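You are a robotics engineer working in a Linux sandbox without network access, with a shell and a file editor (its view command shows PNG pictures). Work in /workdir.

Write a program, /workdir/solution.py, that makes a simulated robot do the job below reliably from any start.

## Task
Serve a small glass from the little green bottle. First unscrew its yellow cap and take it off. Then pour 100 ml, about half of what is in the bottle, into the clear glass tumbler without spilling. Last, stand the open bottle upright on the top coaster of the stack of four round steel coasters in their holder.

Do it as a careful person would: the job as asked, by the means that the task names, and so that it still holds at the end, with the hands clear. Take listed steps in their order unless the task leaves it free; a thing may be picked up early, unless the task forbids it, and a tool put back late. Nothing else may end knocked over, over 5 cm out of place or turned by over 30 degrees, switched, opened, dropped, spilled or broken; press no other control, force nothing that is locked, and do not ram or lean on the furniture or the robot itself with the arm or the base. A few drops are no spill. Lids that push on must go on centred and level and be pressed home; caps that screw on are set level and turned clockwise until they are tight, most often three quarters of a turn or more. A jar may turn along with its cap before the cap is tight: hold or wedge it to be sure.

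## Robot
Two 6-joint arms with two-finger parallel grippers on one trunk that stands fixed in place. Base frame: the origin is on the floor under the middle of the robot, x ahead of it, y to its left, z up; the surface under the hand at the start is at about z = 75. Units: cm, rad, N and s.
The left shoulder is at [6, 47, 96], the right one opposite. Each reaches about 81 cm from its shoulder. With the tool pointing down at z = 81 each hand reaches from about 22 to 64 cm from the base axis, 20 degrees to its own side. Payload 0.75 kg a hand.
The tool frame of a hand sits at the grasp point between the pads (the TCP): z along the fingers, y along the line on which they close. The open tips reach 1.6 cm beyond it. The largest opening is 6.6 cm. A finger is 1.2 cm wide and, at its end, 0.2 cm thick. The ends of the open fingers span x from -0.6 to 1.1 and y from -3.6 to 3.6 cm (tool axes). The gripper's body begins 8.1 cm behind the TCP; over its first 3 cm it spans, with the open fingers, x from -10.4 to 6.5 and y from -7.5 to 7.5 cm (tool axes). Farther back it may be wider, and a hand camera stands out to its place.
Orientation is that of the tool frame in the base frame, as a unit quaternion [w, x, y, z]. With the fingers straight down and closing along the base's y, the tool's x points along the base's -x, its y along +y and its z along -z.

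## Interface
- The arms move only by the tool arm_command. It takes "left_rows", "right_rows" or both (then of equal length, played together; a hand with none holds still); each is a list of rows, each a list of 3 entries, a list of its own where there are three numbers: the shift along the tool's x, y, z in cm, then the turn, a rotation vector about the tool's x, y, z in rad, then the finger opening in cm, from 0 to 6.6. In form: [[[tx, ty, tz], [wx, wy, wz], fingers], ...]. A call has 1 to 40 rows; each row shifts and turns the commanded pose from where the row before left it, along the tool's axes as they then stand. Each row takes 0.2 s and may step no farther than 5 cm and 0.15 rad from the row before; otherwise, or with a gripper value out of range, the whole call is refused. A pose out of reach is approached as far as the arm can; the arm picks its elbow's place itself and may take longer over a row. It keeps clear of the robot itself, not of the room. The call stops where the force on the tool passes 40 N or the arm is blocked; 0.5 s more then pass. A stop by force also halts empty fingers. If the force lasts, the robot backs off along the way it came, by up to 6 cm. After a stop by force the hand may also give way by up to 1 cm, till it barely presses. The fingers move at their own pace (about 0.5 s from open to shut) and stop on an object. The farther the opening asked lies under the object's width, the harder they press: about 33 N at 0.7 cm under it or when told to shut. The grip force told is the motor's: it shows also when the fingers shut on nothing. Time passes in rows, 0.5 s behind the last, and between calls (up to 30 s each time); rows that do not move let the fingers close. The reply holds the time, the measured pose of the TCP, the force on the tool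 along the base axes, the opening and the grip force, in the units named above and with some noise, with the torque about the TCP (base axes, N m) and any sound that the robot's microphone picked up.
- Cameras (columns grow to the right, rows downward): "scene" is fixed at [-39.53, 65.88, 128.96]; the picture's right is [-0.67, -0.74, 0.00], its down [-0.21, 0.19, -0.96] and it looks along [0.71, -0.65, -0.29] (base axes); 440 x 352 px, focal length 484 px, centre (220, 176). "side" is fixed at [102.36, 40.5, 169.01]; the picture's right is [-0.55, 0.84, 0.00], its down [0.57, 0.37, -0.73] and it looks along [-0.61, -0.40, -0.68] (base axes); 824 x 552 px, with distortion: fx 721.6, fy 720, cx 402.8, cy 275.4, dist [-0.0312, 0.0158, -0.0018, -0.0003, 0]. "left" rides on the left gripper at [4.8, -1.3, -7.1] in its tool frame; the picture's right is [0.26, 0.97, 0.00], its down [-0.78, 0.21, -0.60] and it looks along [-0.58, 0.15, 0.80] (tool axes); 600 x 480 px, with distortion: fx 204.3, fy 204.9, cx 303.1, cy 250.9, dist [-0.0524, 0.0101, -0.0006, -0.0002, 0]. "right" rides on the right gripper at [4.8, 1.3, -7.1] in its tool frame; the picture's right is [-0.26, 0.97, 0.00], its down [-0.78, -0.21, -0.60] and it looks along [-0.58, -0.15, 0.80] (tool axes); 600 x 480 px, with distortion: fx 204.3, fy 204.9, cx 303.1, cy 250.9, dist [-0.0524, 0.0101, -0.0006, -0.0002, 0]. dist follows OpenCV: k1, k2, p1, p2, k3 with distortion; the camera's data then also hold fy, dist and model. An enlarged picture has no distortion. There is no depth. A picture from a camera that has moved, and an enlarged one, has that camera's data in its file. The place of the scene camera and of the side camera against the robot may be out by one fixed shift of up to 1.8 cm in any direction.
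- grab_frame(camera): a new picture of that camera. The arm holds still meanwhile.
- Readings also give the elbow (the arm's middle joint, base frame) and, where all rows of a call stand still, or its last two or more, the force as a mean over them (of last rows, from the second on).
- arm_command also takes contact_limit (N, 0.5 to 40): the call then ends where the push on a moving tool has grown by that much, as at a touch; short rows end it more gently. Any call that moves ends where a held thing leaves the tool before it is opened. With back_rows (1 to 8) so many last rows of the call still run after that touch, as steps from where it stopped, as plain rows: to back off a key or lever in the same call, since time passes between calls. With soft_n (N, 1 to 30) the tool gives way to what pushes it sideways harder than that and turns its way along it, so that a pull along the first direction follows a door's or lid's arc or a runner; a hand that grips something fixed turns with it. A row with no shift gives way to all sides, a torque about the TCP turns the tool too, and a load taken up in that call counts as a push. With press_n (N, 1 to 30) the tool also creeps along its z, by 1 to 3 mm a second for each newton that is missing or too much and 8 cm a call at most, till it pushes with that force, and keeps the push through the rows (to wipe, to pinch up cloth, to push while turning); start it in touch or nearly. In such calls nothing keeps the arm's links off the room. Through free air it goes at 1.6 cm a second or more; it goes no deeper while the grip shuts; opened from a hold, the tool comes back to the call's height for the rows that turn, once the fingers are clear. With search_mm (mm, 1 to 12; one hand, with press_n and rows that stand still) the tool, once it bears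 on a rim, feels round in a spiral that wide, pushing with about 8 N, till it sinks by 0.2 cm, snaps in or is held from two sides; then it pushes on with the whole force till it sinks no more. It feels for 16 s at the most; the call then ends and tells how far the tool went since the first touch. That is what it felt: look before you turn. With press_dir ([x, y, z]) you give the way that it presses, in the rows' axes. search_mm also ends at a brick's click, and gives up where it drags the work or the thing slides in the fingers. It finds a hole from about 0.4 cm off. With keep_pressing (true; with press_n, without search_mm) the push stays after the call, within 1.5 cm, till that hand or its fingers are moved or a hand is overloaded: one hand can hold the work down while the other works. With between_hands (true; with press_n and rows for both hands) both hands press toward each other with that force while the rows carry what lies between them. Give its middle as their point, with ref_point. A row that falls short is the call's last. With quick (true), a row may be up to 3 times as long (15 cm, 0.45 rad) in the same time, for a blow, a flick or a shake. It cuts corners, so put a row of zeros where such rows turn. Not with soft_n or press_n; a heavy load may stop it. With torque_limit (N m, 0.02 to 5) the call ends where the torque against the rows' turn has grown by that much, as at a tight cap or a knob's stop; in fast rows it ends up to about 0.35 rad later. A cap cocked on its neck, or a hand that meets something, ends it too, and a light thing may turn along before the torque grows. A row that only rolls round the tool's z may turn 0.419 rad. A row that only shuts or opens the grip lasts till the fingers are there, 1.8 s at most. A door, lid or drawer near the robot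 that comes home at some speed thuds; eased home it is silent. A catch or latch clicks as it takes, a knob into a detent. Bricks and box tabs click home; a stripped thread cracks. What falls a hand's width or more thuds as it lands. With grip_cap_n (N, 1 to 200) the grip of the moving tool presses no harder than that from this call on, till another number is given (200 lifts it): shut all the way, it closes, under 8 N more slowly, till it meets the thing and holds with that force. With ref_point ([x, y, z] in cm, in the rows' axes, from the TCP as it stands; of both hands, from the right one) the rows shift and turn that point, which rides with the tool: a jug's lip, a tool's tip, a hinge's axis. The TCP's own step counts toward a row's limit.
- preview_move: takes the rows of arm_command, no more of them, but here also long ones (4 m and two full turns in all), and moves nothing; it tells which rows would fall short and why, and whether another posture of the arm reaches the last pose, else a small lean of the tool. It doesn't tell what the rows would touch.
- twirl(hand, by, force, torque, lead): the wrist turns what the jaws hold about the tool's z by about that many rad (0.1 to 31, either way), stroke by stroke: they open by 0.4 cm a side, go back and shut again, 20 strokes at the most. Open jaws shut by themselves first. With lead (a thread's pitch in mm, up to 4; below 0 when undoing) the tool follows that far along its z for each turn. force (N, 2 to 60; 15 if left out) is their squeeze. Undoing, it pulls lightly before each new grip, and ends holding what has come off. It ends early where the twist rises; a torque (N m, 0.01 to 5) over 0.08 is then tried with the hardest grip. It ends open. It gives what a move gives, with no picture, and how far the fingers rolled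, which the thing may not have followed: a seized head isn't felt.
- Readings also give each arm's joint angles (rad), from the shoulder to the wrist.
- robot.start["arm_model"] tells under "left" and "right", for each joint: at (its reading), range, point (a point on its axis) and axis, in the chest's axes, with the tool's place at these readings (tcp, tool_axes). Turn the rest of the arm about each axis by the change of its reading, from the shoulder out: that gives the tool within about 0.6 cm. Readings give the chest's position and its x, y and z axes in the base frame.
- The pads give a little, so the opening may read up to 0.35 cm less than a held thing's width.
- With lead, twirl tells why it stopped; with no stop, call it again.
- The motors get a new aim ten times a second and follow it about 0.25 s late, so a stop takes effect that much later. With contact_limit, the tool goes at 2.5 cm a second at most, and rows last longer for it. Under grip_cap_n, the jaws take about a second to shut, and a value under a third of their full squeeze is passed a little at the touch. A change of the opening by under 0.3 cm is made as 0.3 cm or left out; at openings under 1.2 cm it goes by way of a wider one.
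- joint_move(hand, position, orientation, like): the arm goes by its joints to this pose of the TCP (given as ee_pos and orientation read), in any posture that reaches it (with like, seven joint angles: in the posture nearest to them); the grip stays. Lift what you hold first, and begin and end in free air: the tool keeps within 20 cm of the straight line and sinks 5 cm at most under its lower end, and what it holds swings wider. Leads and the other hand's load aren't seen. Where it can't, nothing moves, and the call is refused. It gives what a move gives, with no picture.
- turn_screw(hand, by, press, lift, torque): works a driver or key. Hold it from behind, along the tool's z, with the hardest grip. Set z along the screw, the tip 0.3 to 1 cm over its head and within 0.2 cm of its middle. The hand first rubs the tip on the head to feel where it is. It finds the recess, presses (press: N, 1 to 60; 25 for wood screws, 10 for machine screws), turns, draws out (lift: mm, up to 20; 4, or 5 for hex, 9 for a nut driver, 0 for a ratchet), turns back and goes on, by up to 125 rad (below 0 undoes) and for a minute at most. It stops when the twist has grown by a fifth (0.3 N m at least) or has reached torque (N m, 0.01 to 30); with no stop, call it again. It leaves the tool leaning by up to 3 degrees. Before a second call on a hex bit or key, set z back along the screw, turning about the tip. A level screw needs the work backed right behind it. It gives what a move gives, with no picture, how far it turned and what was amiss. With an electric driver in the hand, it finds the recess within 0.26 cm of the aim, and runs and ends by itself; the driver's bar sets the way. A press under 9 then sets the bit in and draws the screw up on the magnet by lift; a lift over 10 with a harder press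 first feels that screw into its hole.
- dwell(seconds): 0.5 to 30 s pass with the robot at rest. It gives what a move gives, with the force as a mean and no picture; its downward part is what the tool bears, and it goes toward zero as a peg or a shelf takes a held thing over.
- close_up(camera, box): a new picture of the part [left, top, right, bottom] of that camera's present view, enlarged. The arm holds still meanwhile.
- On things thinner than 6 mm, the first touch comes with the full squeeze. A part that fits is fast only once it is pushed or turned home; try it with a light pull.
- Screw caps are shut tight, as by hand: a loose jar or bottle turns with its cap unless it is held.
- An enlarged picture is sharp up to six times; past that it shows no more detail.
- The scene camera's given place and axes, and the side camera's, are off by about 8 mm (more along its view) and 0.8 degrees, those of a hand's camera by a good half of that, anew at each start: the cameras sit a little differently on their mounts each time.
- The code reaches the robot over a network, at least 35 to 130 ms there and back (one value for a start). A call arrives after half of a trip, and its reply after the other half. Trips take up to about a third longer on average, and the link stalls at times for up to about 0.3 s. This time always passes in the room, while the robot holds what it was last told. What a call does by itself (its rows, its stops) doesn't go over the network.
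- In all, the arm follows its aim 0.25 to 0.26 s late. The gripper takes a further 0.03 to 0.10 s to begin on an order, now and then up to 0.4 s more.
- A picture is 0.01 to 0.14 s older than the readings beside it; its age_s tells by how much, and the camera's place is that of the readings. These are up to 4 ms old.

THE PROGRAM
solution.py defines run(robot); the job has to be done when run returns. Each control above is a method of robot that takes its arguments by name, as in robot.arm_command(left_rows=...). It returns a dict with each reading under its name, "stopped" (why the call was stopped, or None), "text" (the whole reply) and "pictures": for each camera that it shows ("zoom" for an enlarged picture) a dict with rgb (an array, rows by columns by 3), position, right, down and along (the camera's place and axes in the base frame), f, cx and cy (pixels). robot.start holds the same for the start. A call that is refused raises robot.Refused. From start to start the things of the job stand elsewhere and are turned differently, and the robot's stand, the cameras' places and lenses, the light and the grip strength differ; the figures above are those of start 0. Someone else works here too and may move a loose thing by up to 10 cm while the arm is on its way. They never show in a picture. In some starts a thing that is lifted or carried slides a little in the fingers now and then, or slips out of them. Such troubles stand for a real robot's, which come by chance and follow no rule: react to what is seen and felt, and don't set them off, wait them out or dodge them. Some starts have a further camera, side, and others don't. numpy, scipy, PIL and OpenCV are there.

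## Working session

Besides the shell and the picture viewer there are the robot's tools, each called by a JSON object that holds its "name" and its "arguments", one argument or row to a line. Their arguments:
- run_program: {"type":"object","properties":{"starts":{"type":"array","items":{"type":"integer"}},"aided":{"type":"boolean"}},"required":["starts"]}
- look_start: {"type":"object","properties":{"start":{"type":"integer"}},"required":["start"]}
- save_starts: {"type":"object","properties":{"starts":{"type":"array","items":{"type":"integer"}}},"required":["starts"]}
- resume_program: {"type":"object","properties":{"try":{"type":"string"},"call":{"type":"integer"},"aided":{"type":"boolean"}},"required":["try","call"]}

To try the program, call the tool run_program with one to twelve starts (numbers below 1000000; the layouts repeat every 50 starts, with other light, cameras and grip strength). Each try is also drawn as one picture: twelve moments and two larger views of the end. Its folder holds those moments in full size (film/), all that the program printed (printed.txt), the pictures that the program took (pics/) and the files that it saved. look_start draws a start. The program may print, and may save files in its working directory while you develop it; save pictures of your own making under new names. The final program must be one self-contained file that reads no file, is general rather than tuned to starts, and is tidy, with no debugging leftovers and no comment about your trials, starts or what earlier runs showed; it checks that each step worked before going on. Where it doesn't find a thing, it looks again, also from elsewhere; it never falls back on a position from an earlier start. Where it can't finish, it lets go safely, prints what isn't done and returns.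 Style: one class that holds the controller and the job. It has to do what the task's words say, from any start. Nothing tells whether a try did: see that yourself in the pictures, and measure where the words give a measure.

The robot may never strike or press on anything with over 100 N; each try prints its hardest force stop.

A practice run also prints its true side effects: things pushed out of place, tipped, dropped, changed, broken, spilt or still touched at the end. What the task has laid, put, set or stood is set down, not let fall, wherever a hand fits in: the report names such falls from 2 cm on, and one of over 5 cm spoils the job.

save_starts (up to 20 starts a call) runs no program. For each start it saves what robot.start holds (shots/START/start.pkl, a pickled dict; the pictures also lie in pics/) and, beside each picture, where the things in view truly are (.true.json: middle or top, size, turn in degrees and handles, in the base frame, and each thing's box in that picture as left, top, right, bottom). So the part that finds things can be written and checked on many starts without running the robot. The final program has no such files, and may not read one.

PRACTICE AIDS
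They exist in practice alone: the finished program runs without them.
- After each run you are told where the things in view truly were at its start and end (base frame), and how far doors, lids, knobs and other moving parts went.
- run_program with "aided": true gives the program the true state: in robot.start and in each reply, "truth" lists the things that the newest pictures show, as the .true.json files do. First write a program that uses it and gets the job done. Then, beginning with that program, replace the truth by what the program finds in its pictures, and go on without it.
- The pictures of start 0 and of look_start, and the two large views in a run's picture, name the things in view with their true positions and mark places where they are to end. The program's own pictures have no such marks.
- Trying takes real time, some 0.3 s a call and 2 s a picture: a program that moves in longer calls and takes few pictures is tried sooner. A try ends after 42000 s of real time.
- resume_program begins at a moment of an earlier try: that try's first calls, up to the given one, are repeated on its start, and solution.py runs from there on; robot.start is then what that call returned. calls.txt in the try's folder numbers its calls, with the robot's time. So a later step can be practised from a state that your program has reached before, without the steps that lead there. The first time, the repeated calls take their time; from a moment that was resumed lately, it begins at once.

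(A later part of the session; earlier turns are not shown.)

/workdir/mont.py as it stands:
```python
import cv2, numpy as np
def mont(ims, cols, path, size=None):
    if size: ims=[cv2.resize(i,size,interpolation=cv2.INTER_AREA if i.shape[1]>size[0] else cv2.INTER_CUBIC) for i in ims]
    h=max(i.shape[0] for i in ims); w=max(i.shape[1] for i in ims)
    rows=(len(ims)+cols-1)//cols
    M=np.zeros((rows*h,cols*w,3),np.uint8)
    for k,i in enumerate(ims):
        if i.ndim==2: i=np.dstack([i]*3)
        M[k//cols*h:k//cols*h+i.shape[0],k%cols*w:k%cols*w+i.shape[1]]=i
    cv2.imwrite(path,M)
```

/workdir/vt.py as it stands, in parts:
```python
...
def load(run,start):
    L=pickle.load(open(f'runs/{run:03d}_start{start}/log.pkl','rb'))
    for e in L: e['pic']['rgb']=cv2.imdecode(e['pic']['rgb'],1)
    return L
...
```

```bash
cd /workdir && cat src/30_job.py
```

```text
    def standing(self, hand, name, pics, near=None):
        """The fits of a thing that stand upright on the table, each with its place once it is levelled."""
        position = self.position(hand)
        fits = find_shape(pics, self.shapes[name], near)
        for fit in fits:
            fit.place = position + turn_onto(fit.axis, UP) @ (fit.foot - position)
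        return [fit for fit in fits if abs(fit.place[2] - TABLE_Z) < 2.5 and angle(fit.axis, UP) < deg(10)]

    def sight(self, hand, name):
        """Looks closely at where a thing stood; gives its fit, or None."""
        place, half = self.places[name], self.shapes[name].profile[-1][0] / 2
        fits = self.standing(hand, name, [self.close_up(hand, place + half * UP, half + 7)], place)
        if fits:
            self.places[name] = at_height(fits[0].place, TABLE_Z)
        return fits[0] if fits else None

    def expect(self, hand, name):
        fit = self.sight(hand, name)
        if fit is None:
            raise RuntimeError(f"the {hand} hand does not see the {name} where expected")
        return fit

    def look_out(self, hand, lookout=LOOKOUTS[0]):
        position = mirrored(hand, lookout)
        self.go(hand, (position, facing(WORK_MIDDLE - position)), pace=3.5)

    def survey(self):
        """Looks from one lookout after another until two of them agree on each thing's place."""
        holding = self.held_axis is not None
        seen = {name: [] for name in ["tumbler", "coasters"] + ["bottle"] * (not holding)}
        for lookout, hand in product(LOOKOUTS, [self.helper] if holding else SIDE):
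            self.look_out(hand, lookout)
            self.picture(hand)
            pics = [self.close_up(hand, WORK_MIDDLE + (x, y, 0), 17) for x, y in product((-10, 10), (-11, 11))]
            for name in list(seen):
                fits = self.standing(hand, name, pics)
                pairs = [pair for pair in product(fits, seen[name]) if distance(pair[0].place, pair[1].place) < 4.5]
                seen[name] += fits
                if pairs:
                    one, other = max(pairs, key=lambda pair: pair[0].quality + pair[1].quality)
                    self.places[name] = at_height((one.place + other.place) / 2, TABLE_Z)
                    del seen[name]
            if not seen:
                return
        raise RuntimeError("cannot find the " + " or the ".join(seen))

    def watch(self, name):
        """Brings the helper's camera to a place from which it sees a thing well; gives the thing's fit."""
        hand, (elevation, azimuths) = self.helper, WATCH_FROM[name]
        self.arms[hand].opening = OPEN
        for azimuth in azimuths:
            back = mirrored(hand, along(deg(azimuth))) * np.cos(deg(elevation)) + UP * np.sin(deg(elevation))
            axes = facing(-back, -SIDE[hand] * deg(13))
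            position = self.places[name] + 7 * UP + 31 * back - axes @ self.arms[hand].lens["position"]
            if self.reachable(hand, position, axes) and self.reachable(hand, position + 6 * UP, axes):
                self.go(hand, (position + 6 * UP, axes), (position, axes), pace=3.5)
                fit = self.sight(hand, name)
                if fit:
                    return fit
        raise RuntimeError(f"the {hand} hand does not see the {name} where expected")

    def compare(self, name, thing):
        """Fits the held bottle beside a thing, and corrects the hold and the thing's place by what is seen."""
        position, axes = self.pose(self.holder)
        level, axis = turn_onto(thing.axis, UP), axes @ self.held_axis
        foot = thing.foot + level.T @ (position - GRIP_HEIGHT * axis - self.places[name])
        pic = self.close_up(self.helper, foot + GRIP_HEIGHT * level.T @ axis, 12)
        fits = find_shape([pic], self.shapes["bottle"], foot, level.T @ axis)
        if not fits:
            raise RuntimeError(f"the {self.helper} hand does not see the bottle")
        axis = level @ fits[0].axis
        self.held_axis = axes.T @ axis
        self.places[name] = position - GRIP_HEIGHT * axis - level @ (fits[0].foot - thing.foot)

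    def refit(self, name, fit):
        """Fits a thing anew where the helper has just seen it."""
        pic = self.close_up(self.helper, fit.foot + 4 * fit.axis, 9)
        fit = fit_shape(pic, self.shapes[name], fit.foot, fit.axis, 0.3, deg(1.5))
        if fit.quality < 0.7 * LEAST_QUALITY:
            raise RuntimeError(f"the {self.helper} hand has lost sight of the {name}")
        return fit

    # ---- Planning

    def clearance(self, poses, names=("tumbler", "coasters", "cap"), points=HAND):
        """The least gap from points that ride on a hand to the named things and the stand, up to 3 cm."""
        points = np.vstack([position + points @ axes.T for position, axes in poses])
        gaps = [3.0, *np.maximum(points[:, 0] - STAND_X, points[:, 2] - STAND_Z)]
        for name in set(names) & set(self.places):
            heights, radii = np.array([row[:2] for row in self.shapes[name].profile]).T
            over = points[:, 2] - TABLE_Z - heights[-1] - 0.5
            gaps += list(np.maximum(distance(points, self.places[name]) - radii.max(), over))
        return min(gaps)

    def side_grip(self, hand, place, run_up):
        """The merit and yaw of a hand's best way to hold the bottle at a place."""
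        grip, options = place + GRIP_HEIGHT * UP, [(-np.inf, 0.0)]
        for turn in deg(np.arange(-40, 41, 5)):
            yaw = self.bearing(hand, place) + turn
            axes = tool_frame(yaw, GRIP_PITCH)
            poses = [(grip - back * axes[:, 2], axes) for back in np.linspace(0, run_up, 4)]
            if all(self.reachable(hand, *pose) for pose in poses):
                strain = max(0, self.span(hand, grip - 20 * axes[:, 2]) + 19 - LIFT_REACH)
                options.append((self.clearance(poses) - 2 * abs(turn) - 0.5 * strain, yaw))
        return max(options)

    def hands_for(self, name, reach):
        """The hands that have a thing within this reach, or else the nearer one."""
        spans = {hand: self.span(hand, self.places[name]) for hand in SIDE}
        return [hand for hand in SIDE if spans[hand] <= max(reach, min(spans.values()))]

    def free_spots(self, helper_reach, avoid=("tumbler", "coasters", "cap")):
        """Free places that both hands reach; first those nearest to the things that stand on the table."""
        centre = (self.places["tumbler"] + self.places["coasters"]) / 2
        spots = [at_height(centre + (x, y, 0), TABLE_Z) for x, y in product(np.arange(-27, 27, 1.5), repeat=2)]
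        spots = [spot for spot in spots
                 if self.span(self.helper, spot) < helper_reach and self.span(self.holder, spot) < LIFT_REACH - 2
                 and all(distance(spot, self.places[name]) > ELBOW_ROOM[name] for name in set(avoid) & set(self.places))]
        if not spots:
            raise RuntimeError("there is no free place on the table")
        return sorted(spots, key=lambda spot: distance(spot, centre))

    def holding(self, position, tilt=0.0, yaw=None, lean=0.0):
        """The holder's pose that has the bottle upright, or tipped to the hand's outer side, or leaning back."""
        yaw = self.bearing(self.holder, position) if yaw is None else yaw
        roll = -heading(-self.held_axis) - SIDE[self.holder] * tilt
        return position, tool_frame(yaw, np.arcsin(-self.held_axis[2]) - lean, roll)

    def sparing(self, position, tilt=0.0):
        """As holding, but leaning back so far that the shoulder need not raise the bottle."""
        leans = deg(np.linspace(0, 25, 11))
        lifts = [inverse(self.arms[self.holder], *self.holding(position, tilt, lean=lean))[1] for lean in leans]
        return self.holding(position, tilt, lean=np.interp(self.joints(self.holder)[1], lifts, leans))

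    def pouring(self, tilt, height=3.8):
        """The holder's pose beside the tumbler's rim; from 45 degrees of tilt on, the lip is over its middle."""
        hand, rim = self.holder, self.places["tumbler"] + GLASS_RIM * UP
        beside = SIDE[hand] * np.interp(tilt, (0, deg(45)), (11.5, 7.5))
        yaw = self.bearing(hand, rim) - np.arcsin(beside / self.span(hand, rim))
        position = rim + height * UP - beside * along(yaw + np.pi / 2) + 1.0 * along(yaw)
        return (self.sparing if self.span(hand, position) > LIFT_REACH else self.holding)(position, tilt)

    # ---- Handling the bottle

    def take_bottle(self, hand):
        """Grips the bottle from the side, looking again after each stretch of the way in."""
        self.holder, self.helper = hand, OTHER[hand]
        self.arms[hand].opening = OPEN
        place = self.places["bottle"]
        self.go(hand, self.radial(hand, place + 21 * UP - 12 * along(self.bearing(hand, place)), deg(45)), pace=3.5)
        self.expect(hand, "bottle")
        self.sight(hand, "tumbler")
        place = self.places["bottle"]
        merit, yaw = self.side_grip(hand, place, 9)
        if merit < -2:
            raise RuntimeError("there is no room to grip the bottle")
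        axes = tool_frame(yaw, GRIP_PITCH)
        start = place + GRIP_HEIGHT * UP - 9 * axes[:, 2]
        above = start + 12 * UP
        self.go(hand, self.radial(hand, above, GRIP_PITCH), (above, axes), (start, axes))
        for back in (5.5, 3.0, -0.3):
            fit = self.expect(hand, "bottle")
            grip = fit.place + GRIP_HEIGHT * UP
            if np.linalg.norm(np.cross(grip - self.position(hand), axes[:, 2])) > back / 2 + 1.4:
                raise RuntimeError("the bottle is not in front of the fingers")
            self.settle(hand, grip - back * axes[:, 2], turn_onto(UP, fit.axis) @ axes)
        self.fingers(hand, 4.0, 4)
        if not 4.6 < self.width(hand) < 5.9:
            raise RuntimeError("the fingers have missed the bottle")
        self.held_axis = self.pose(hand)[1].T @ UP

    def pick_up(self, preferred):
        """Takes the bottle, if no hand has it, with a preferred hand if that can lift it and has room."""
        if self.held_axis is None:
            merits = {hand: self.side_grip(hand, self.places["bottle"], 9)[0] + 2 * (hand in preferred) + SIDE[hand] / 2
                      for hand in self.hands_for("bottle", LIFT_REACH)}
            self.take_bottle(max(merits, key=merits.get))

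    def hold_with(self, hands):
        """Gets the bottle into one of these hands, passing it over by way of the table if need be."""
        self.pick_up(hands)
        if self.holder not in hands:
            self.look_out(self.helper)
            self.stand_at(max(self.free_spots(LIFT_REACH - 2)[:50], key=lambda spot: min(
                self.side_grip(hand, spot, 9)[0] for hand in SIDE) - 0.15 * distance(spot, self.places["coasters"])))
            self.let_go(self.holder)
            self.take_bottle(self.helper)

    def carry(self, goal, yaw=None):
        """Takes the upright bottle to a place for the hand, no higher than it takes to clear the other things."""
        hand, position = self.holder, self.position(self.holder)
        excess = self.span(hand, position) - LIFT_REACH
        if excess > 0 and position[2] > TABLE_Z + GRIP_HEIGHT + 3:
            inward = along(self.bearing(hand, position))
            self.go(hand, *(self.sparing(position - back * inward) for back in np.linspace(0, excess + 1, 4)[1:]), pace=1.5)
        position, axes = self.pose(hand)
        yaws = np.linspace(heading(axes[:, 2]), self.bearing(hand, goal) if yaw is None else yaw, 9)
        load = np.vstack([HAND] + [2.8 * along(turn)[[2, 0, 1]] - height * self.held_axis
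                                   for turn in np.arange(0, 6, 0.8) for height in (GRIP_HEIGHT, 0)])
        for lift in (3, 5, 7.5, 13):
            height = max(goal[2], TABLE_Z + GRIP_HEIGHT + lift)
            way = [self.holding(at_height(point, height), yaw=yaw) for point, yaw in zip(np.linspace(position, goal, 9), yaws)]
            if self.clearance(way, points=load) > 1.8:
                break
        if position[2] < height - 1:
            self.settle(hand, *way[0], within=1.2, pace=2)
        self.go(hand, *way[1:], self.holding(goal, yaw=yaws[-1]), pace=2)

    def stand_at(self, spot):
        """Stands the bottle on the table and keeps hold of it."""
        self.carry(spot + (GRIP_HEIGHT + 2) * UP, self.side_grip(self.holder, spot, 3)[1])
        self.lower(self.holder, 4.5, 1.2)
        self.places["bottle"] = at_height(self.position(self.holder), TABLE_Z)

    def let_go(self, hand):
        """Opens a hand, draws it up clear of what it held and takes it back to its lookout."""
        if hand == self.holder:
            self.held_axis = None
        self.fingers(hand, OPEN)
        position, axes = self.pose(hand)
        if position[2] < TABLE_Z + 24:
            self.shift(hand, 10 * unit(UP - 0.35 * axes[:, 2]))
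        self.look_out(hand)

    # ---- The cap

    def grip_cap(self):
        """Lines the helper up with the bottle's axis from above and shuts it on the cap."""
        hand = self.helper
        self.arms[hand].opening = 5.6
        position, axes = self.radial(hand, self.places["bottle"] + (CAP_HEIGHT + 7) * UP, deg(86), CAP_ROLL)
        self.go(hand, (position, axes), pace=4)
        for height in (3.2, 0.0):
            fit = self.expect(hand, "bottle")
            axes = turn_onto(axes[:, 2], -fit.axis) @ axes
            self.settle(hand, fit.foot + (CAP_HEIGHT + height) * fit.axis, axes)
        self.fingers(hand, 2.8, 4)
        if not self.has_cap():
            raise RuntimeError("the fingers have missed the cap")

    def has_cap(self):
        return 3.6 < self.width(self.helper) < 4.4

    def unscrew(self):
        """Turns the cap as far as the wrist goes; tells whether it then lifts off without the bottle."""
        hand = self.helper
        position, axes = self.pose(hand)
        self.go(hand, (position - 0.3 * axes[:, 2], axes @ rot(-2 * CAP_ROLL * UP)), pace=4)
        gap = self.position(hand)[2] - self.position(self.holder)[2]
        self.shift(hand, 3 * UP)
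        if self.has_cap() and self.position(hand)[2] - self.position(self.holder)[2] > gap + 1.5:
            return True
        self.shift(hand, -2 * UP)
        self.fingers(hand, 5.2)
        self.shift(hand, 6 * UP)
        return False

    def uncap(self):
        self.pick_up(self.hands_for("tumbler", POUR_REACH))
        standing = self.position(self.holder)[2] < TABLE_Z + GRIP_HEIGHT + 1.5
        if not standing or self.span(self.helper, self.places["bottle"]) > TOP_DOWN_REACH:
            self.stand_at(max(self.free_spots(TOP_DOWN_REACH)[:8], key=lambda spot: self.side_grip(self.holder, spot, 3)[0]))
        for _ in range(4):
            self.grip_cap()
            if self.unscrew():
                self.shapes["bottle"] = UNCAPPED
                position, axes = self.pose(self.helper)
                inward = along(self.bearing(self.helper, position))
                return self.go(self.helper, (position + 2 * UP - inward, axes), (position + 4 * UP - 8 * inward, axes))
        raise RuntimeError("the cap does not come off")

    def put_cap_down(self):
        """Takes the bottle aside and lays the cap on the table."""
        hand = self.helper
        if self.held_axis is not None:
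            self.carry(mirrored(self.holder, ASIDE))
            self.places["bottle"] = self.position(self.holder)
        spot = self.free_spots(TOP_DOWN_REACH, self.places)[0]
        rolls = [self.radial(hand, spot + 2 * UP, np.pi / 2, roll) for roll in np.linspace(-2.4, 2.4, 13)]
        axes = max(rolls, key=lambda pose: self.clearance([pose], self.places))[1]
        self.go(hand, (spot + 22 * UP, axes), (spot + 12 * UP, axes), (spot + 3.5 * UP, axes), pace=3)
        self.lower(hand, 4, 0.6)
        self.places["cap"] = spot
        self.fingers(hand, 5.6)
        self.go(hand, (spot + 8 * UP, axes), (spot + 22 * UP, axes))

    # ---- Pouring and setting down

    def pour(self):
        """Tips the bottle over the tumbler by the level that the helper sees."""
        self.hold_with(self.hands_for("tumbler", POUR_REACH))
        glass = self.watch("tumbler")
        self.carry(self.pouring(0, 7.5)[0])
        for tilt, height in ((deg(30), 7.0), (deg(43), 5.0)):
            self.settle(self.holder, *self.pouring(tilt, height), within=0.5)
            glass = self.refit("tumbler", glass)
            self.compare("tumbler", glass)
        self.stream(glass)
        self.go(self.holder, self.pouring(deg(25)), self.pouring(0))

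    def stand_on_coasters(self):
        """Sets the bottle on the top coaster, lets go and draws the hand away."""
        self.hold_with(self.hands_for("coasters", 0))
        hand, top = self.holder, (COASTERS.profile[-1][0] + GRIP_HEIGHT) * UP
        yaw = self.bearing(hand, self.places["coasters"]) + SIDE[hand] * deg(15)
        self.carry(self.places["coasters"] + top + 7 * UP, yaw)
        stack = self.watch("coasters")
        for height in (3.0, 1.5, 0.8):
            self.compare("coasters", stack)
            self.settle(hand, *self.holding(self.places["coasters"] + top + height * UP, yaw=yaw))
        self.lower(hand, 3, 1.2)
        self.compare("coasters", stack)
        position, axes = self.pose(hand)
        if np.linalg.norm(position - top - self.places["coasters"]) > 1 or angle(axes @ self.held_axis, UP) > deg(5):
            raise RuntimeError("the bottle does not stand square on the coaster")
        self.let_go(hand)
```

```bash
cd /workdir && cat src/90_dev.py exp2.py mk.sh pics.py vt.py
```

```text
import pickle, time, traceback
np.set_printoptions(suppress=True, linewidth=250, precision=2)
class Dev(Job):
    """dev only"""
    def __init__(self, robot):
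        self.log = []; self.truth = {}; self.wall = time.time(); self.tag = ''; self.out = open('notes.txt', 'w')
        self.note(robot.start)
        super().__init__(robot)
    def note(self, r):
        for t in r.get('truth', []):
            if t['name'] != 'steel coaster': self.truth[t['name']] = t
    def true(self, name):
        t = self.truth.get({'bottle': 'smoothie bottle', 'coasters': 'coaster holder'}.get(name, name))
        return np.r_[t['centre'][:2], t['foot_top_z'][0]] if t else np.full(3, np.nan)
    def call(self, name, **k):
        r = super().call(name, **k); self.note(r)
        if r.get('stopped') or 'short' in r['text']: self.say('STOP', name, r['stopped'], r['text'][:200].replace('\n', ' '), r.get('left_force'), r.get('right_force'))
        if 'sound' in r: self.say('SOUND', r['sound'])
        return r
    def picture(self, hand, box=None):
        pic = super().picture(hand, box)
        self.log.append(dict(pic=dict(pic, rgb=cv2.imencode('.png', pic['rgb'])[1]), hand=hand, box=box, tag=self.tag, t=self.reading['t'], truth=dict(self.truth),
                             pose={h: self.pose(h) for h in self.arms}, q={h: self.joints(h) for h in self.arms}, places=dict(self.places), held=self.held_axis))
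        return pic
    def say(self, *a):
        print(f"[{self.reading['t']:.1f} w{time.time()-self.wall:.0f} p{len(self.log)}]", *a, file=self.out, flush=True)
    def bottle(self):
        t = self.truth.get('smoothie bottle'); return f"B{t['centre']} tilt {t['tilt']}" if t else ''
    def save(self): pickle.dump(self.log, open('log.pkl', 'wb'))
    def survey(self):
        self.tag = 'survey'; super().survey()
        self.say('survey', *[f"{n} {(self.places[n]-self.true(n))[:2]}" for n in self.places if n != 'cap'])
    def standing(self, hand, name, pics, near=None):
        fits = super().standing(hand, name, pics, near); self.log[-1].setdefault('fits', []).extend((name, f) for f in fits[:1])
        self.say(' see', hand[0], name, *[f"q{f.quality:.2f} e{f.place-self.true(name)} a{np.degrees(angle(f.axis,UP)):.1f}" for f in fits[:1]], *[f'{f.quality:.2f}' for f in fits[1:]])
        return fits
    def sight(self, hand, name):
        self.tag = name; return super().sight(hand, name)
    def compare(self, name, thing):
        self.tag = 'cmp'; before = self.places[name], self.held_axis; super().compare(name, thing)
        self.log[-1]['fits'] = [(name, thing), ('bottle', LAST[0])]
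        p, R = self.pose(self.holder); a = R @ self.held_axis; t = self.truth.get('smoothie bottle')
        self.say(' cmp', name, f'q{LAST[0].quality:.2f}', 'dplace', self.places[name] - before[0], f'daxis {np.degrees(angle(before[1], self.held_axis)):.1f} tilt {np.degrees(angle(a, UP)):.1f}', 'mid', p - 0.2 * a - self.places[name],
                 'true', (t['centre'] - self.true(name), t['tilt']) if t else '')
    def refit(self, name, fit):
        self.tag = 'refit'; f = super().refit(name, fit); self.log[-1]['fits'] = [(name, f)]; self.say(' refit', name, f'q{f.quality:.2f}', f.foot - fit.foot, f'{np.degrees(angle(f.axis, fit.axis)):.1f}'); return f
    def fingers(self, hand, opening, rows=3):
        before = self.position(hand); super().fingers(hand, opening, rows)
        self.say(' fingers', hand, opening, self.width(hand), 'at', self.position(hand), 'moved', self.position(hand) - before, self.bottle(), 'lid', self.truth.get('lid', {}).get('centre'))
    def lower(self, hand, depth, give):
        before = self.position(hand); super().lower(hand, depth, give); self.say(' lower', hand, before, self.position(hand), self.reading[hand + '_force'])
    def follow(self, hand, way):
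        r = super().follow(hand, way); F = np.linalg.norm(self.reading[hand + '_force'])
        if F > 30: self.say(' force', hand, round(F), self.position(hand), self.joints(hand))
        return r
for _n in 'take_bottle stand_at uncap grip_cap unscrew put_cap_down pour stand_on_coasters let_go watch carry'.split():
    def _wrap(n):
        def f(self, *a, **k):
            r = getattr(Job, n)(self, *a, **k); self.say(n.upper(), r if isinstance(r, bool) else '', self.holder[0].upper(), self.position(self.holder), self.joints(self.holder)[1:], 'helper', self.position(self.helper), self.bottle()); return r
        return f
    setattr(Dev, _n, _wrap(_n))
LAST = [None]; _find = find_shape
def find_shape(*a, **k):
    r = _find(*a, **k); LAST[0] = r[0] if r else None; return r
class Dry(Dev):
    def stream(self, glass):
        for t in (60, 82):
            self.go(self.holder, self.pouring(deg(t))); self.compare('tumbler', glass); self.say('q', self.joints(self.holder), self.reading[self.holder+'_force'])
        self.go(self.holder, self.pouring(deg(60)), self.pouring(deg(42))); self.compare('tumbler', glass); self.picture(self.helper)
    def unscrew(self):
        self.picture(self.holder); position, axes = self.pose(self.helper)
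        self.fingers(self.helper, 5.6); self.shift(self.helper, 3 * UP); return True
def run(robot):
    c=Dry(robot)
    try:
        for h in c.arms: c.picture(h); c.say(h,c.arms[h].mount,round(c.arms[h].mount_merit,2))
        c.survey(); c.uncap(); c.shapes['bottle']=CAPPED; c.arms[c.helper].opening=3.9; c.put_cap_down()
        c.pour(); c.stand_on_coasters(); c.picture(c.helper)
    except Exception: c.say(traceback.format_exc()); print('FAILED')
    finally: c.save()
#!/bin/bash
# mk.sh            -> final program;  mk.sh exp.py -> dev program
if [ -z "$1" ]; then cat src/[0-8]*.py > solution.py; else cat src/[0-79]*.py $1 > solution.py; fi
python3 -m py_compile solution.py && wc -l solution.py
from vt import *
ims=[]
for spec in sys.argv[1].split(';'):
    run,st,idx=spec.split(' ',2); L=load(int(run),int(st))
    for j in eval(idx):
        if j>=len(L): continue
        e=L[j]; im=image(e['pic'])
        if len(sys.argv)>4:
            for n,f in e.get('fits',[]): draw(e['pic'],SH[n],f,im)
        ims.append(label(im,f"s{st} {j} {e['hand'][0]} {e['tag']} t{e['t']}",float(sys.argv[3]) if len(sys.argv)>3 else 0.66))
mont(ims,int(sys.argv[2]) if len(sys.argv)>2 else 4,'v/h.png')
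import pickle, glob, time, sys, numpy as np, cv2
from mont import mont
for f in sorted(glob.glob('src/[01]*.py')): exec(open(f).read())
np.set_printoptions(suppress=True,linewidth=200,precision=2)
def load(run,start):
    L=pickle.load(open(f'runs/{run:03d}_start{start}/log.pkl','rb'))
    for e in L: e['pic']['rgb']=cv2.imdecode(e['pic']['rgb'],1)
    return L
def starts(run): return sorted(int(d.split('start')[1]) for d in glob.glob(f'runs/{run:03d}_start*') if glob.glob(d+'/log.pkl'))
def image(pic): return (255*(pic['rgb'][:,:,::-1]/255)**0.75).astype(np.uint8).copy()
def draw(pic,shape,fit,im=None,col=(255,255,0)):
    if im is None: im=image(pic)
    P,N,S=outline(shape,fit.foot,fit.axis,pic['position'])
    for u,v in project(pic,P):
        if 1<=u<im.shape[1]-2 and 1<=v<im.shape[0]-2: cv2.circle(im,(int(round(u)),int(round(v))),1,col,-1)
    return im
def label(im,t,s=0.66,flip=True):
    im=cv2.resize(im[::-1,::-1] if flip else im,None,fx=s,fy=s,interpolation=cv2.INTER_AREA); cv2.putText(im,t,(3,14),0,0.5,(255,255,0),1); return im
TN={'bottle':'smoothie bottle','coasters':'coaster holder','tumbler':'tumbler'}
SH={'bottle':CAPPED,'coasters':COASTERS,'tumbler':TUMBLER}
def true(e,n): t=e['truth'][TN.get(n,n)]; return np.r_[t['centre'][:2],t['foot_top_z'][0]]
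```

```bash
cd /workdir && cat runs/016_start8/notes.txt | cut -c1-220; cat runs/016_start8/printed.txt | tail -20; ls runs/016_start8; nproc
```

```text
[0.0 w1 p1] left [-0.31 -0.29 -0.31] 0.77
[0.0 w3 p2] right [0.2  0.35 0.27] 0.69
[3.1 w15 p7]  see l tumbler q0.51 e[-0.66  0.14 -0.33] a3.5 0.49 0.49 0.46
[3.1 w19 p7]  see l coasters q0.76 e[-1.34  0.22 -0.71] a4.0 0.73
[3.1 w25 p7]  see l bottle q0.65 e[-0.97  0.51  0.32] a3.6 0.63 0.58 0.42
[14.0 w45 p12]  see r tumbler
[14.0 w48 p12]  see r coasters q0.54 e[1.5  0.36 1.16] a3.3 0.51
[14.0 w55 p12]  see r bottle q0.63 e[-0.1  -1.01 -0.03] a0.9 0.62 0.56 0.55
[25.7 w76 p17]  see l tumbler q0.56 e[1.18 0.61 0.84] a3.1 0.53 0.48
[25.7 w76 p17] survey coasters [0.08 0.29] bottle [-0.54 -0.25] tumbler [0.26 0.37]
[31.1 w83 p18]  see r bottle q0.63 e[-0.08 -0.29 -0.47] a1.0
[31.1 w84 p19]  see r tumbler
[36.1 w93 p20]  see r bottle q0.52 e[-0.57  0.22 -0.98] a2.0
[39.6 w99 p21]  see r bottle q0.56 e[-0.47  0.33 -0.86] a2.0 0.44
[42.2 w103 p22]  see r bottle q0.55 e[-0.32  0.33 -0.74] a1.5
[45.6 w110 p22]  fingers right 4.0 5.1 at [47.43 -3.26 81.73] moved [ 0.11 -0.01 -0.08] B[47.6, -3.7, 82.4] tilt 0 lid [47.6, -3.7, 89.4]
[45.6 w110 p22] TAKE_BOTTLE  R [47.43 -3.26 81.73] [ 1.02  1.61  0.01 -0.85  0.02] helper [ 45.43  26.3  109.26] B[47.6, -3.7, 82.4] tilt 0
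[49.4 w119 p22] CARRY  R [39.23  6.66 85.15] [ 0.98  1.51 -0.   -0.72  0.02] helper [ 45.44  26.3  109.24] B[39.4, 6.2, 82.4] tilt 1
[51.0 w123 p22]  lower right [39.23  6.66 85.15] [39.35  6.77 85.23] [-2.4, -2.9, 12.5]
[51.0 w123 p22] STAND_AT  R [39.35  6.77 85.23] [ 0.99  1.5  -0.   -0.74  0.02] helper [ 45.44  26.3  109.23] B[39.4, 6.3, 82.5] tilt 2
[56.1 w136 p23]  see l bottle q0.61 e[-0.12 -0.83  0.21] a6.5 0.46
[57.8 w140 p23]  force left 31 [38.98  5.42 93.57] [-0.87  0.93  0.67 -0.09  1.62  2.87]
[57.8 w141 p24]  see l bottle q0.63 e[-0.16 -0.17  0.08] a4.6 0.42
[62.8 w154 p24]  fingers left 2.8 3.93 at [39.22  5.98 90.24] moved [0.15 0.21 0.06] B[39.5, 6.3, 82.4] tilt 0 lid [39.5, 6.3, 89.4]
[62.8 w154 p24] GRIP_CAP  R [39.38  6.75 85.2 ] [ 0.99  1.5   0.01 -0.73  0.02] helper [39.22  5.98 90.24] B[39.5, 6.3, 82.4] tilt 0
[64.3 w160 p25]  fingers left 5.6 5.63 at [39.01  5.76 90.2 ] moved [-0.21 -0.22 -0.04] B[39.5, 6.3, 82.4] tilt 0 lid [39.5, 6.3, 89.4]
[67.3 w167 p25] UNCAP  R [39.34  6.79 85.18] [ 0.99  1.5   0.01 -0.73  0.01] helper [33.98 11.97 97.26] B[39.5, 6.3, 82.4] tilt 0
[69.4 w172 p25] Traceback (most recent call last):
  File "solution.py", line 940, in run
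    c.survey(); c.uncap(); c.shapes['bottle']=CAPPED; c.arms[c.helper].opening=3.9; c.put_cap_down()
                                                                                    ~~~~~~~~~~~~~~^^
  File "solution.py", line 922, in f
    r = getattr(Job, n)(self, *a, **k); self.say(n.upper(), r if isinstance(r, bool) else '', self.holder[0].upper(), self.position(self.holder), self.joints(self.holder)[1:], 'helper', self.position(self.helper), self.b
  File "solution.py", line 822, in put_cap_down
    self.carry(mirrored(self.holder, ASIDE))
    ~~~~~~~~~~^^^^^^^^^^^^^^^^^^^^^^^^^^^^^^
  File "solution.py", line 922, in f
    r = getattr(Job, n)(self, *a, **k); self.say(n.upper(), r if isinstance(r, bool) else '', self.holder[0].upper(), self.position(self.holder), self.joints(self.holder)[1:], 'helper', self.position(self.helper), self.b
  File "solution.py", line 752, in carry
    self.settle(hand, *way[0], within=1.2, pace=2)
    ~~~~~~~~~~~^^^^^^^^^^^^^^^^^^^^^^^^^^^^^^^^^^^
  File "solution.py", line 490, in settle
    self.go(hand, (position, axes), pace=pace)
    ~~~~~~~^^^^^^^^^^^^^^^^^^^^^^^^^^^^^^^^^^^
  File "solution.py", line 482, in go
    self.check_hold()
    ~~~~~~~~~~~~~~~^^
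  File "solution.py", line 518, in check_hold
    raise RuntimeError("the bottle has slipped out of the fingers")
RuntimeError: the bottle has slipped out of the fingers

FAILED
calls.txt
film
film.png
log.pkl
notes.txt
pics
printed.txt
solution.py
2
```

```bash
cd /workdir && cat runs/016_start15/notes.txt | cut -c1-200; cat t_plan.py
```

```text
[0.0 w1 p1] left [ 0.19 -0.34 -0.23] 0.8
[0.0 w3 p2] right [ 0.   -0.11  0.12] 0.72
[3.5 w17 p7]  see l tumbler q0.53 e[1.5  0.81 0.48] a2.7 0.53 0.53 0.53
[3.5 w21 p7]  see l coasters q0.84 e[-0.43  0.79 -0.79] a0.2 0.82
[3.5 w26 p7]  see l bottle q0.66 e[ 0.79  0.58 -0.53] a1.5 0.63 0.62 0.61
[14.5 w48 p12]  see r tumbler q0.45 e[-0.39  0.86  0.25] a2.0 0.43
[14.5 w53 p12]  see r coasters q0.47 e[-0.24  0.95 -0.6 ] a1.2 0.47 0.46
[14.5 w58 p12]  see r bottle q0.70 e[-1.19 -0.59  0.49] a1.9 0.69 0.64 0.59
[14.5 w58 p12] survey tumbler [0.55 0.83] coasters [-0.34  0.87] bottle [-0.2  -0.01]
[24.4 w71 p13]  see l bottle q0.60 e[ 0.61  0.6  -0.53] a1.5 0.57
[24.4 w73 p14]  see l tumbler q0.44 e[ 0.49  1.17 -0.56] a0.8
[29.2 w81 p15]  see l bottle q0.58 e[ 0.69  0.85 -0.72] a1.7 0.48 0.44
[30.9 w84 p16]  see l bottle q0.62 e[ 0.69  0.74 -0.67] a1.6 0.50
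[32.3 w87 p17]  see l bottle q0.62 e[ 0.73  0.62 -0.61] a1.3
[35.7 w93 p17]  fingers left 4.0 5.02 at [43.89  4.95 81.74] moved [ 0.13 -0.06 -0.06] B[43.0, 4.7, 82.4] tilt 0 lid [43.0, 4.7, 89.4]
[35.7 w93 p17] TAKE_BOTTLE  L [43.89  4.95 81.74] [ 0.97  1.77  0.02 -0.96 -0.04] helper [ 27.86 -19.25 107.97] B[43.0, 4.7, 82.4] tilt 0
[40.0 w103 p17] CARRY  L [36.26 -4.   85.06] [ 0.91  1.68 -0.01 -0.83 -0.02] helper [ 27.84 -19.25 108.01] B[35.3, -4.2, 85.8] tilt 1
[46.9 w119 p17]  lower left [36.26 -4.   85.06] [36.48 -4.17 81.68] [4.5, -2.8, 6.9]
[46.9 w119 p17] STAND_AT  L [36.48 -4.17 81.68] [ 1.02  1.64 -0.01 -0.91 -0.02] helper [ 27.86 -19.27 108.05] B[35.5, -4.4, 82.4] tilt 1
[53.9 w137 p18]  see r bottle q0.54 e[ 0.19 -0.24 -0.55] a1.2
[55.4 w142 p19]  see r bottle q0.55 e[-0.08  0.23  0.13] a2.7
[58.4 w150 p19]  fingers right 2.8 3.94 at [35.53 -4.29 90.26] moved [-0.04  0.05 -0.03] B[35.5, -4.4, 82.4] tilt 0 lid [35.5, -4.4, 89.4]
[58.4 w150 p19] GRIP_CAP  L [36.49 -4.17 81.65] [ 1.02  1.64 -0.   -0.91 -0.02] helper [35.53 -4.29 90.26] B[35.5, -4.4, 82.4] tilt 0
[60.2 w156 p20]  fingers right 5.6 5.63 at [35.53 -4.33 90.22] moved [ 0.   -0.04 -0.04] B[35.5, -4.4, 82.4] tilt 0 lid [35.5, -4.4, 89.4]
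[63.1 w163 p20] UNCAP  L [36.46 -4.18 81.65] [ 1.02  1.64 -0.   -0.9  -0.02] helper [ 30.91 -11.06  96.98] B[35.5, -4.4, 82.4] tilt 0
[67.8 w176 p20] CARRY  L [30.94  8.52 87.55] [ 0.65  2.23  0.01 -1.12 -0.04] helper [ 30.83 -11.1   96.98] B[30.1, 8.4, 88.2] tilt 1
[86.7 w225 p20]  lower right [36.31 -3.86 78.91] [36.29 -3.84 76.68] [-10.8, -14.4, 11.2]
[88.9 w229 p20]  fingers right 5.6 5.57 at [36.21 -3.65 76.72] moved [-0.08  0.19  0.04] B[30.0, 8.5, 88.6] tilt 2 lid [30.0, 8.8, 95.6]
[91.7 w235 p20] PUT_CAP_DOWN  L [30.92  8.69 87.93] [ 0.64  2.24  0.01 -1.13 -0.04] helper [36.29 -4.13 95.77] B[30.0, 8.5, 88.6] tilt 2
[96.4 w247 p21]  see r tumbler q0.49 e[-0.73  0.2  -0.21] a1.4
[96.4 w247 p21] WATCH  L [30.93  8.67 87.99] [ 0.64  2.24  0.01 -1.13 -0.04] helper [ 56.49 -16.99  96.48] B[30.1, 8.5, 88.7] tilt 2
[101.8 w259 p21] CARRY  L [49.71 -7.08 91.03] [ 0.99  1.2  -0.   -0.4  -0.03] helper [ 56.49 -17.05  96.29] B[48.6, -7.0, 91.5] tilt 1
[104.6 w266 p22]  refit tumbler q0.48 [-0.01  0.08  0.06] 0.2
[104.6 w267 p23]  cmp tumbler q0.50 dplace [ 1.54 -0.21 -0.52] daxis 2.4 tilt 27.8 mid [-7.5  -6.55 16.45] true (array([-7.7, -6.4, 16.6]), 30)
[106.8 w272 p24]  refit tumbler q0.44 [-0.   -0.01 -0.  ] 0.0
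[106.8 w273 p25]  cmp tumbler q0.48 dplace [ 0.05 -0.13  0.13] daxis 0.9 tilt 42.3 mid [-5.21 -6.01 13.74] true (array([-5.3, -6. , 13.9]), 44)
[108.6 w278 p26]  cmp tumbler q0.51 dplace [ 0.01 -0.03 -0.14] daxis 0.9 tilt 58.4 mid [-4.81 -5.96 12.84] true (array([-4.9, -5.9, 12.9]), 61)
[108.6 w278 p26] q [-0.81  1.14  1.06 -0.   -0.43 -1.1 ] [-16.0, 16.7, 2.0]
[110.5 w282 p27]  cmp tumbler q0.54 dplace [-0.01 -0.03  0.12] daxis 0.9 tilt 81.1 mid [-4.81 -6.01 12.79] true (array([-4.9, -6. , 12.9]), 83)
[110.5 w282 p27] q [-0.81  1.14  1.06  0.01 -0.43 -1.5 ] [-11.6, 12.0, 1.1]
[113.5 w289 p28]  cmp tumbler q0.50 dplace [0.05 0.07 0.01] daxis 0.3 tilt 41.6 mid [-5.05 -6.07 12.55] true (array([-5.2, -6.1, 12.8]), 43)
[116.6 w297 p29] POUR  L [51.82 -7.52 87.57] [ 1.14  1.09  0.01 -0.54 -0.04] helper [ 56.49 -17.07  95.97] B[50.7, -7.4, 88.0] tilt 5
[126.1 w319 p29] CARRY  L [45.86 20.16 93.3 ] [ 0.49  2.12 -0.55 -0.9   0.23] helper [ 56.49 -17.07  95.86] B[44.5, 20.0, 93.4] tilt 4
[129.3 w328 p30]  see r coasters q0.53 e[-0.66  0.29 -0.14] a1.0 0.52
[129.3 w328 p30] WATCH  L [45.85 20.21 93.39] [ 0.49  2.12 -0.55 -0.91  0.23] helper [37.51  4.27 99.49] B[44.5, 20.0, 93.5] tilt 4
[129.3 w330 p31]  cmp coasters q0.59 dplace [ 2.2   0.09 -0.44] daxis 3.0 tilt 4.0 mid [-1.68  0.82 18.63] true (array([-1.5,  1. , 18.5]), 4)
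[132.2 w338 p32]  cmp coasters q0.57 dplace [ 0.01  0.09 -0.13] daxis 1.2 tilt 1.5 mid [ 0.07 -0.11 13.72] true (array([ 0.3,  0.2, 13.5]), 0)
[133.5 w343 p33]  cmp coasters q0.57 dplace [ 0.09 -0.08  0.45] daxis 4.2 tilt 4.0 mid [-0.12  0.17 11.46] true (array([ 0. ,  0.4, 11.2]), 3)
[139.5 w358 p33]  lower left [47.66 19.19 86.46] [47.91 18.99 85.68] [5.5, -3.7, 10.4]
[139.5 w359 p34]  cmp coasters q0.54 dplace [-0.06 -0.1  -0.04] daxis 1.1 tilt 0.6 mid [ 0.32 -0.3  10.64] true (array([ 0.4, -0.2, 10.4]), 0)
[142.1 w364 p34]  fingers left 6.6 6.58 at [47.87 18.98 85.69] moved [-0.04 -0.01  0.01] B[46.4, 18.8, 85.5] tilt 0 lid [46.4, 18.8, 92.5]
[147.8 w371 p34] LET_GO  L [ 27.83  19.11 108.09] [-0.21  1.86  0.25  0.87 -0.41] helper [37.49  4.25 98.94] B[46.4, 18.8, 85.5] tilt 0
[147.8 w371 p34] STAND_ON_COASTERS  L [ 27.83  19.11 108.09] [-0.21  1.86  0.25  0.87 -0.41] helper [37.49  4.25 98.94] B[46.4, 18.8, 85.5] tilt 0
import glob, pickle, json, sys, traceback
exec(''.join(open(f).read() for f in sorted(glob.glob('src/[0-7]*.py'))))
np.set_printoptions(suppress=True,linewidth=200,precision=1)
def truth(s):
    T={}
    for f in glob.glob(f'/workdir/shots/{s}/pics/*.true.json'):
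        j=json.load(open(f)); j=j if isinstance(j,list) else j.get('things',j)
        for t in j: T[t['name']]=t
    return T
def body(arm,q):
    up=rot(UP*q[0])@rot([0,q[1],0]); fo=up@rot([0,q[2],0]); e=arm.shoulder+arm.lengths[0]*up[:,2]; w=e+arm.lengths[1]*fo[:,2]; p,R=forward(arm,q)
    return np.vstack([p+HAND@R.T]+[e+(w-e)*t+d for t in np.linspace(0,1,8) for d in 2.5*np.r_[np.eye(3),-np.eye(3)]])
class Mock(Job):
    def __init__(s,start,T,rng):
        s.q={}; s.w={'left':6.6,'right':6.6}; super().__init__(Record(start=start)); s.T=T; s.ev=[]; s.tag=''; s.min={}; s.rng=rng; s.rows=0
        for h,a in s.arms.items(): s.q[h]=Job.joints(s,h); a.lens={'position':np.array([4.8,-1.3*SIDE[h],-7.1])}
        s.real={n:np.r_[T[k]['centre'][:2],75] for n,k in (('bottle','smoothie bottle'),('tumbler','tumbler'),('coasters','coaster holder'))}
    def joints(s,h): return s.q[h] if h in s.q else Job.joints(s,h)
    def pose(s,h): return forward(s.arms[h],s.q[h])
    def width(s,h): return s.w[h]
    def low(s,k,v):
        if v<s.min.get(k,(99,))[0]: s.min[k]=(round(v,1),s.tag)
    def follow(s,h,way):
        arm=s.arms[h]; s.rows+=len(way)+3
        for q in way:
            if s.held_axis is not None and h==s.holder and q[1]<s.q[h][1]-1e-3:
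                tq=30.6*np.sin(q[1])*2.92+30*np.sin(q[1]+q[2])*2.065+23.7*np.hypot(*forward(arm,q)[1][:2,2]); s.low('torque',151.5-tq)
            if s.held_axis is not None and h==s.holder and s.tag=='carry': s.low('upright',-np.degrees(angle(forward(arm,q)[1]@s.held_axis,UP)))
            s.q[h]=q; B=body(arm,q); O=body(s.arms[OTHER[h]],s.q[OTHER[h]])
            if s.tag not in('grip_cap','unscrew'): s.low('arms',np.linalg.norm(B[:,None]-O,axis=2).min())
            for n,r,top in (('tumbler',4,84.2),('coasters',4.5,78.6)): s.low(n,np.maximum(distance(B,s.real[n])-r,B[:,2]-top).min())
            if s.held_axis is None and s.tag not in ('take_bottle','let_go') : s.low('bottle',np.maximum(distance(B,s.real['bottle'])-2.8,B[:,2]-90).min())
            if 'marble paperweight' in s.T: s.low('paper',np.maximum(distance(B,s.T['marble paperweight']['centre'])-4,B[:,2]-82.2).min())
            box=np.array([27.2,s.real['coasters'][1]+23.5]); s.low('box',np.maximum(distance(B,np.r_[box,0])-8,B[:,2]-87.8).min()); s.low('tissue',np.maximum(distance(B,np.r_[box,0])-3,B[:,2]-93.5).min())
            s.low('slab',np.maximum(B[:,0]-15.5,B[:,2]-83.3).min()); s.low('table',(B[:,2]-75).min())
        return True
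    def fingers(s,h,o,rows=3): s.w[h]=o if o>4.5 else (5.05 if o>3.5 else 3.88)
    def lower(s,h,depth,give):
        p,R=s.pose(h); z=(76.7 if h==s.helper else 82.6+3.1*(distance(p,s.real['coasters'])<3)); s.go(h,(at_height(p,z),R))
        if h==s.holder: s.real['bottle']=at_height(p,75); s.ev.append(f"spot{p[:2]}")
        s.low('edge',45.7-distance(p,[60,s.real['coasters'][1]+10,0]))
    def picture(s,*a): pass
    def close_up(s,*a): pass
    def standing(s,h,name,pics,near=None):
        ax=rot(np.r_[s.rng.normal(size=2)*deg(2),0])@UP if s.tag in('grip_cap','take_bottle') else UP; p=s.real[name]+np.r_[s.rng.normal(size=2)*0.3,0]
        return [Record(foot=p,axis=ax,place=p,quality=0.6)]
    def compare(s,n,t): s.places[n]=s.real[n]+s.rng.normal(size=3)*0.2
    def refit(s,n,f): return f
    def stream(s,g):
        for t in (60,82,60,42): s.go(s.holder,s.pouring(deg(t)))
for _n in 'survey take_bottle stand_at grip_cap unscrew put_cap_down pour stand_on_coasters let_go watch carry'.split():
    def _w(n):
        def f(s,*a,**k):
            old=s.tag; s.tag=n
            if n=='take_bottle': s.ev.append(a[0])
            if n=='watch': s.ev.append(s.holder[0]+'-'+a[0][0])
            r=getattr(Job,n)(s,*a,**k); s.tag=old; return r
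        return f
    setattr(Mock,_n,_w(_n))
if __name__=='__main__':
  for st in range(30):
    c=Mock(pickle.load(open(f'shots/{st}/start.pkl','rb')),truth(st),np.random.default_rng(st))
    try: c.survey(); c.uncap(); c.put_cap_down(); c.pour(); c.stand_on_coasters(); err=''
    except RuntimeError as e: err=f'ERR {c.tag}: {e}'
    lim=dict(arms=0.5,upright=-8,tumbler=1,torque=6,edge=4)
    print(st,f'{c.rows*0.2:.0f}s',*c.ev,{k:(float(v[0]),v[1]) for k,v in c.min.items() if v[0]<lim.get(k,1.5) and k!='table'},err)
```

```bash
cd /workdir && cut -c1-260 runs/016_start8/calls.txt | sed -n '30,80p'; ls runs/016_start8/film runs/016_start8/pics | head -60
```

```text
30 41.2 s arm_command
31 42.2 s arm_command
32 42.3 s close_up
33 44.0 s arm_command
34 45.6 s arm_command
35 47.0 s arm_command
36 49.4 s arm_command
37 50.2 s arm_command
38 51.0 s arm_command
39 56.1 s arm_command
40 56.2 s close_up
41 57.8 s arm_command
42 57.9 s close_up
43 60.1 s arm_command
44 61.1 s arm_command
45 62.8 s arm_command
46 62.9 s grab_frame
47 64.3 s arm_command
48 65.5 s arm_command
49 67.3 s arm_command
50 68.4 s arm_command
51 69.4 s arm_command
runs/016_start8/film:
00_0s.png
01_14s.png
02_26s.png
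03_31s.png
04_36s.png
05_41s.png
06_41s.png
07_47s.png
08_56s.png
09_61s.png
10_67s.png
11_69s.png

runs/016_start8/pics:
000_left.json
000_left.png
000_right.json
000_right.png
000_scene.json
000_scene.png
000_side.json
000_side.png
001_left.json
001_left.png
002_right.json
002_right.png
004_left.json
004_left.png
005_zoom.json
005_zoom.png
006_zoom.json
006_zoom.png
007_zoom.json
007_zoom.png
008_zoom.json
008_zoom.png
011_right.json
011_right.png
012_zoom.json
012_zoom.png
013_zoom.json
013_zoom.png
014_zoom.json
014_zoom.png
015_zoom.json
015_zoom.png
018_left.json
018_left.png
019_zoom.json
019_zoom.png
020_zoom.json
020_zoom.png
021_zoom.json
021_zoom.png
022_zoom.json
022_zoom.png
025_zoom.json
025_zoom.png
026_zoom.json
```

```bash
cd /workdir && python3 pics.py "16 8 [21,24];16 15 [16,19];16 0 [-100];16 25 [-100]" 4 0.66 2>&1 | tail -3; python3 - <<'E'
from vt import *
for s in (0,8,15,25):
    L=load(16,s)
    print(s,[(i,e['hand'][0],e['tag'],e['box'] is None) for i,e in enumerate(L) if e['box'] is None])
E
```

```text
    e=L[j]; im=image(e['pic'])
      ~^^^
IndexError: list index out of range
0 [(0, 'l', '', True), (1, 'r', '', True), (2, 'l', 'survey', True), (7, 'r', 'survey', True), (19, 'l', 'bottle', True), (28, 'r', 'cmp', True)]
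8 [(0, 'l', '', True), (1, 'r', '', True), (2, 'l', 'survey', True), (7, 'r', 'survey', True), (12, 'l', 'survey', True), (24, 'r', 'bottle', True)]
15 [(0, 'l', '', True), (1, 'r', '', True), (2, 'l', 'survey', True), (7, 'r', 'survey', True), (19, 'l', 'bottle', True), (28, 'r', 'cmp', True), (34, 'r', 'cmp', True)]
25 [(0, 'l', '', True), (1, 'r', '', True), (2, 'l', 'survey', True), (7, 'r', 'survey', True), (19, 'r', 'bottle', True), (28, 'l', 'cmp', True), (39, 'r', 'cmp', True)]
```

```bash
cd /workdir && python3 pics.py "16 8 [21,24];16 15 [16,19];16 0 [19];16 25 [19]" 3 0.8 2>&1 | tail -3
```

```text
(no output)
```

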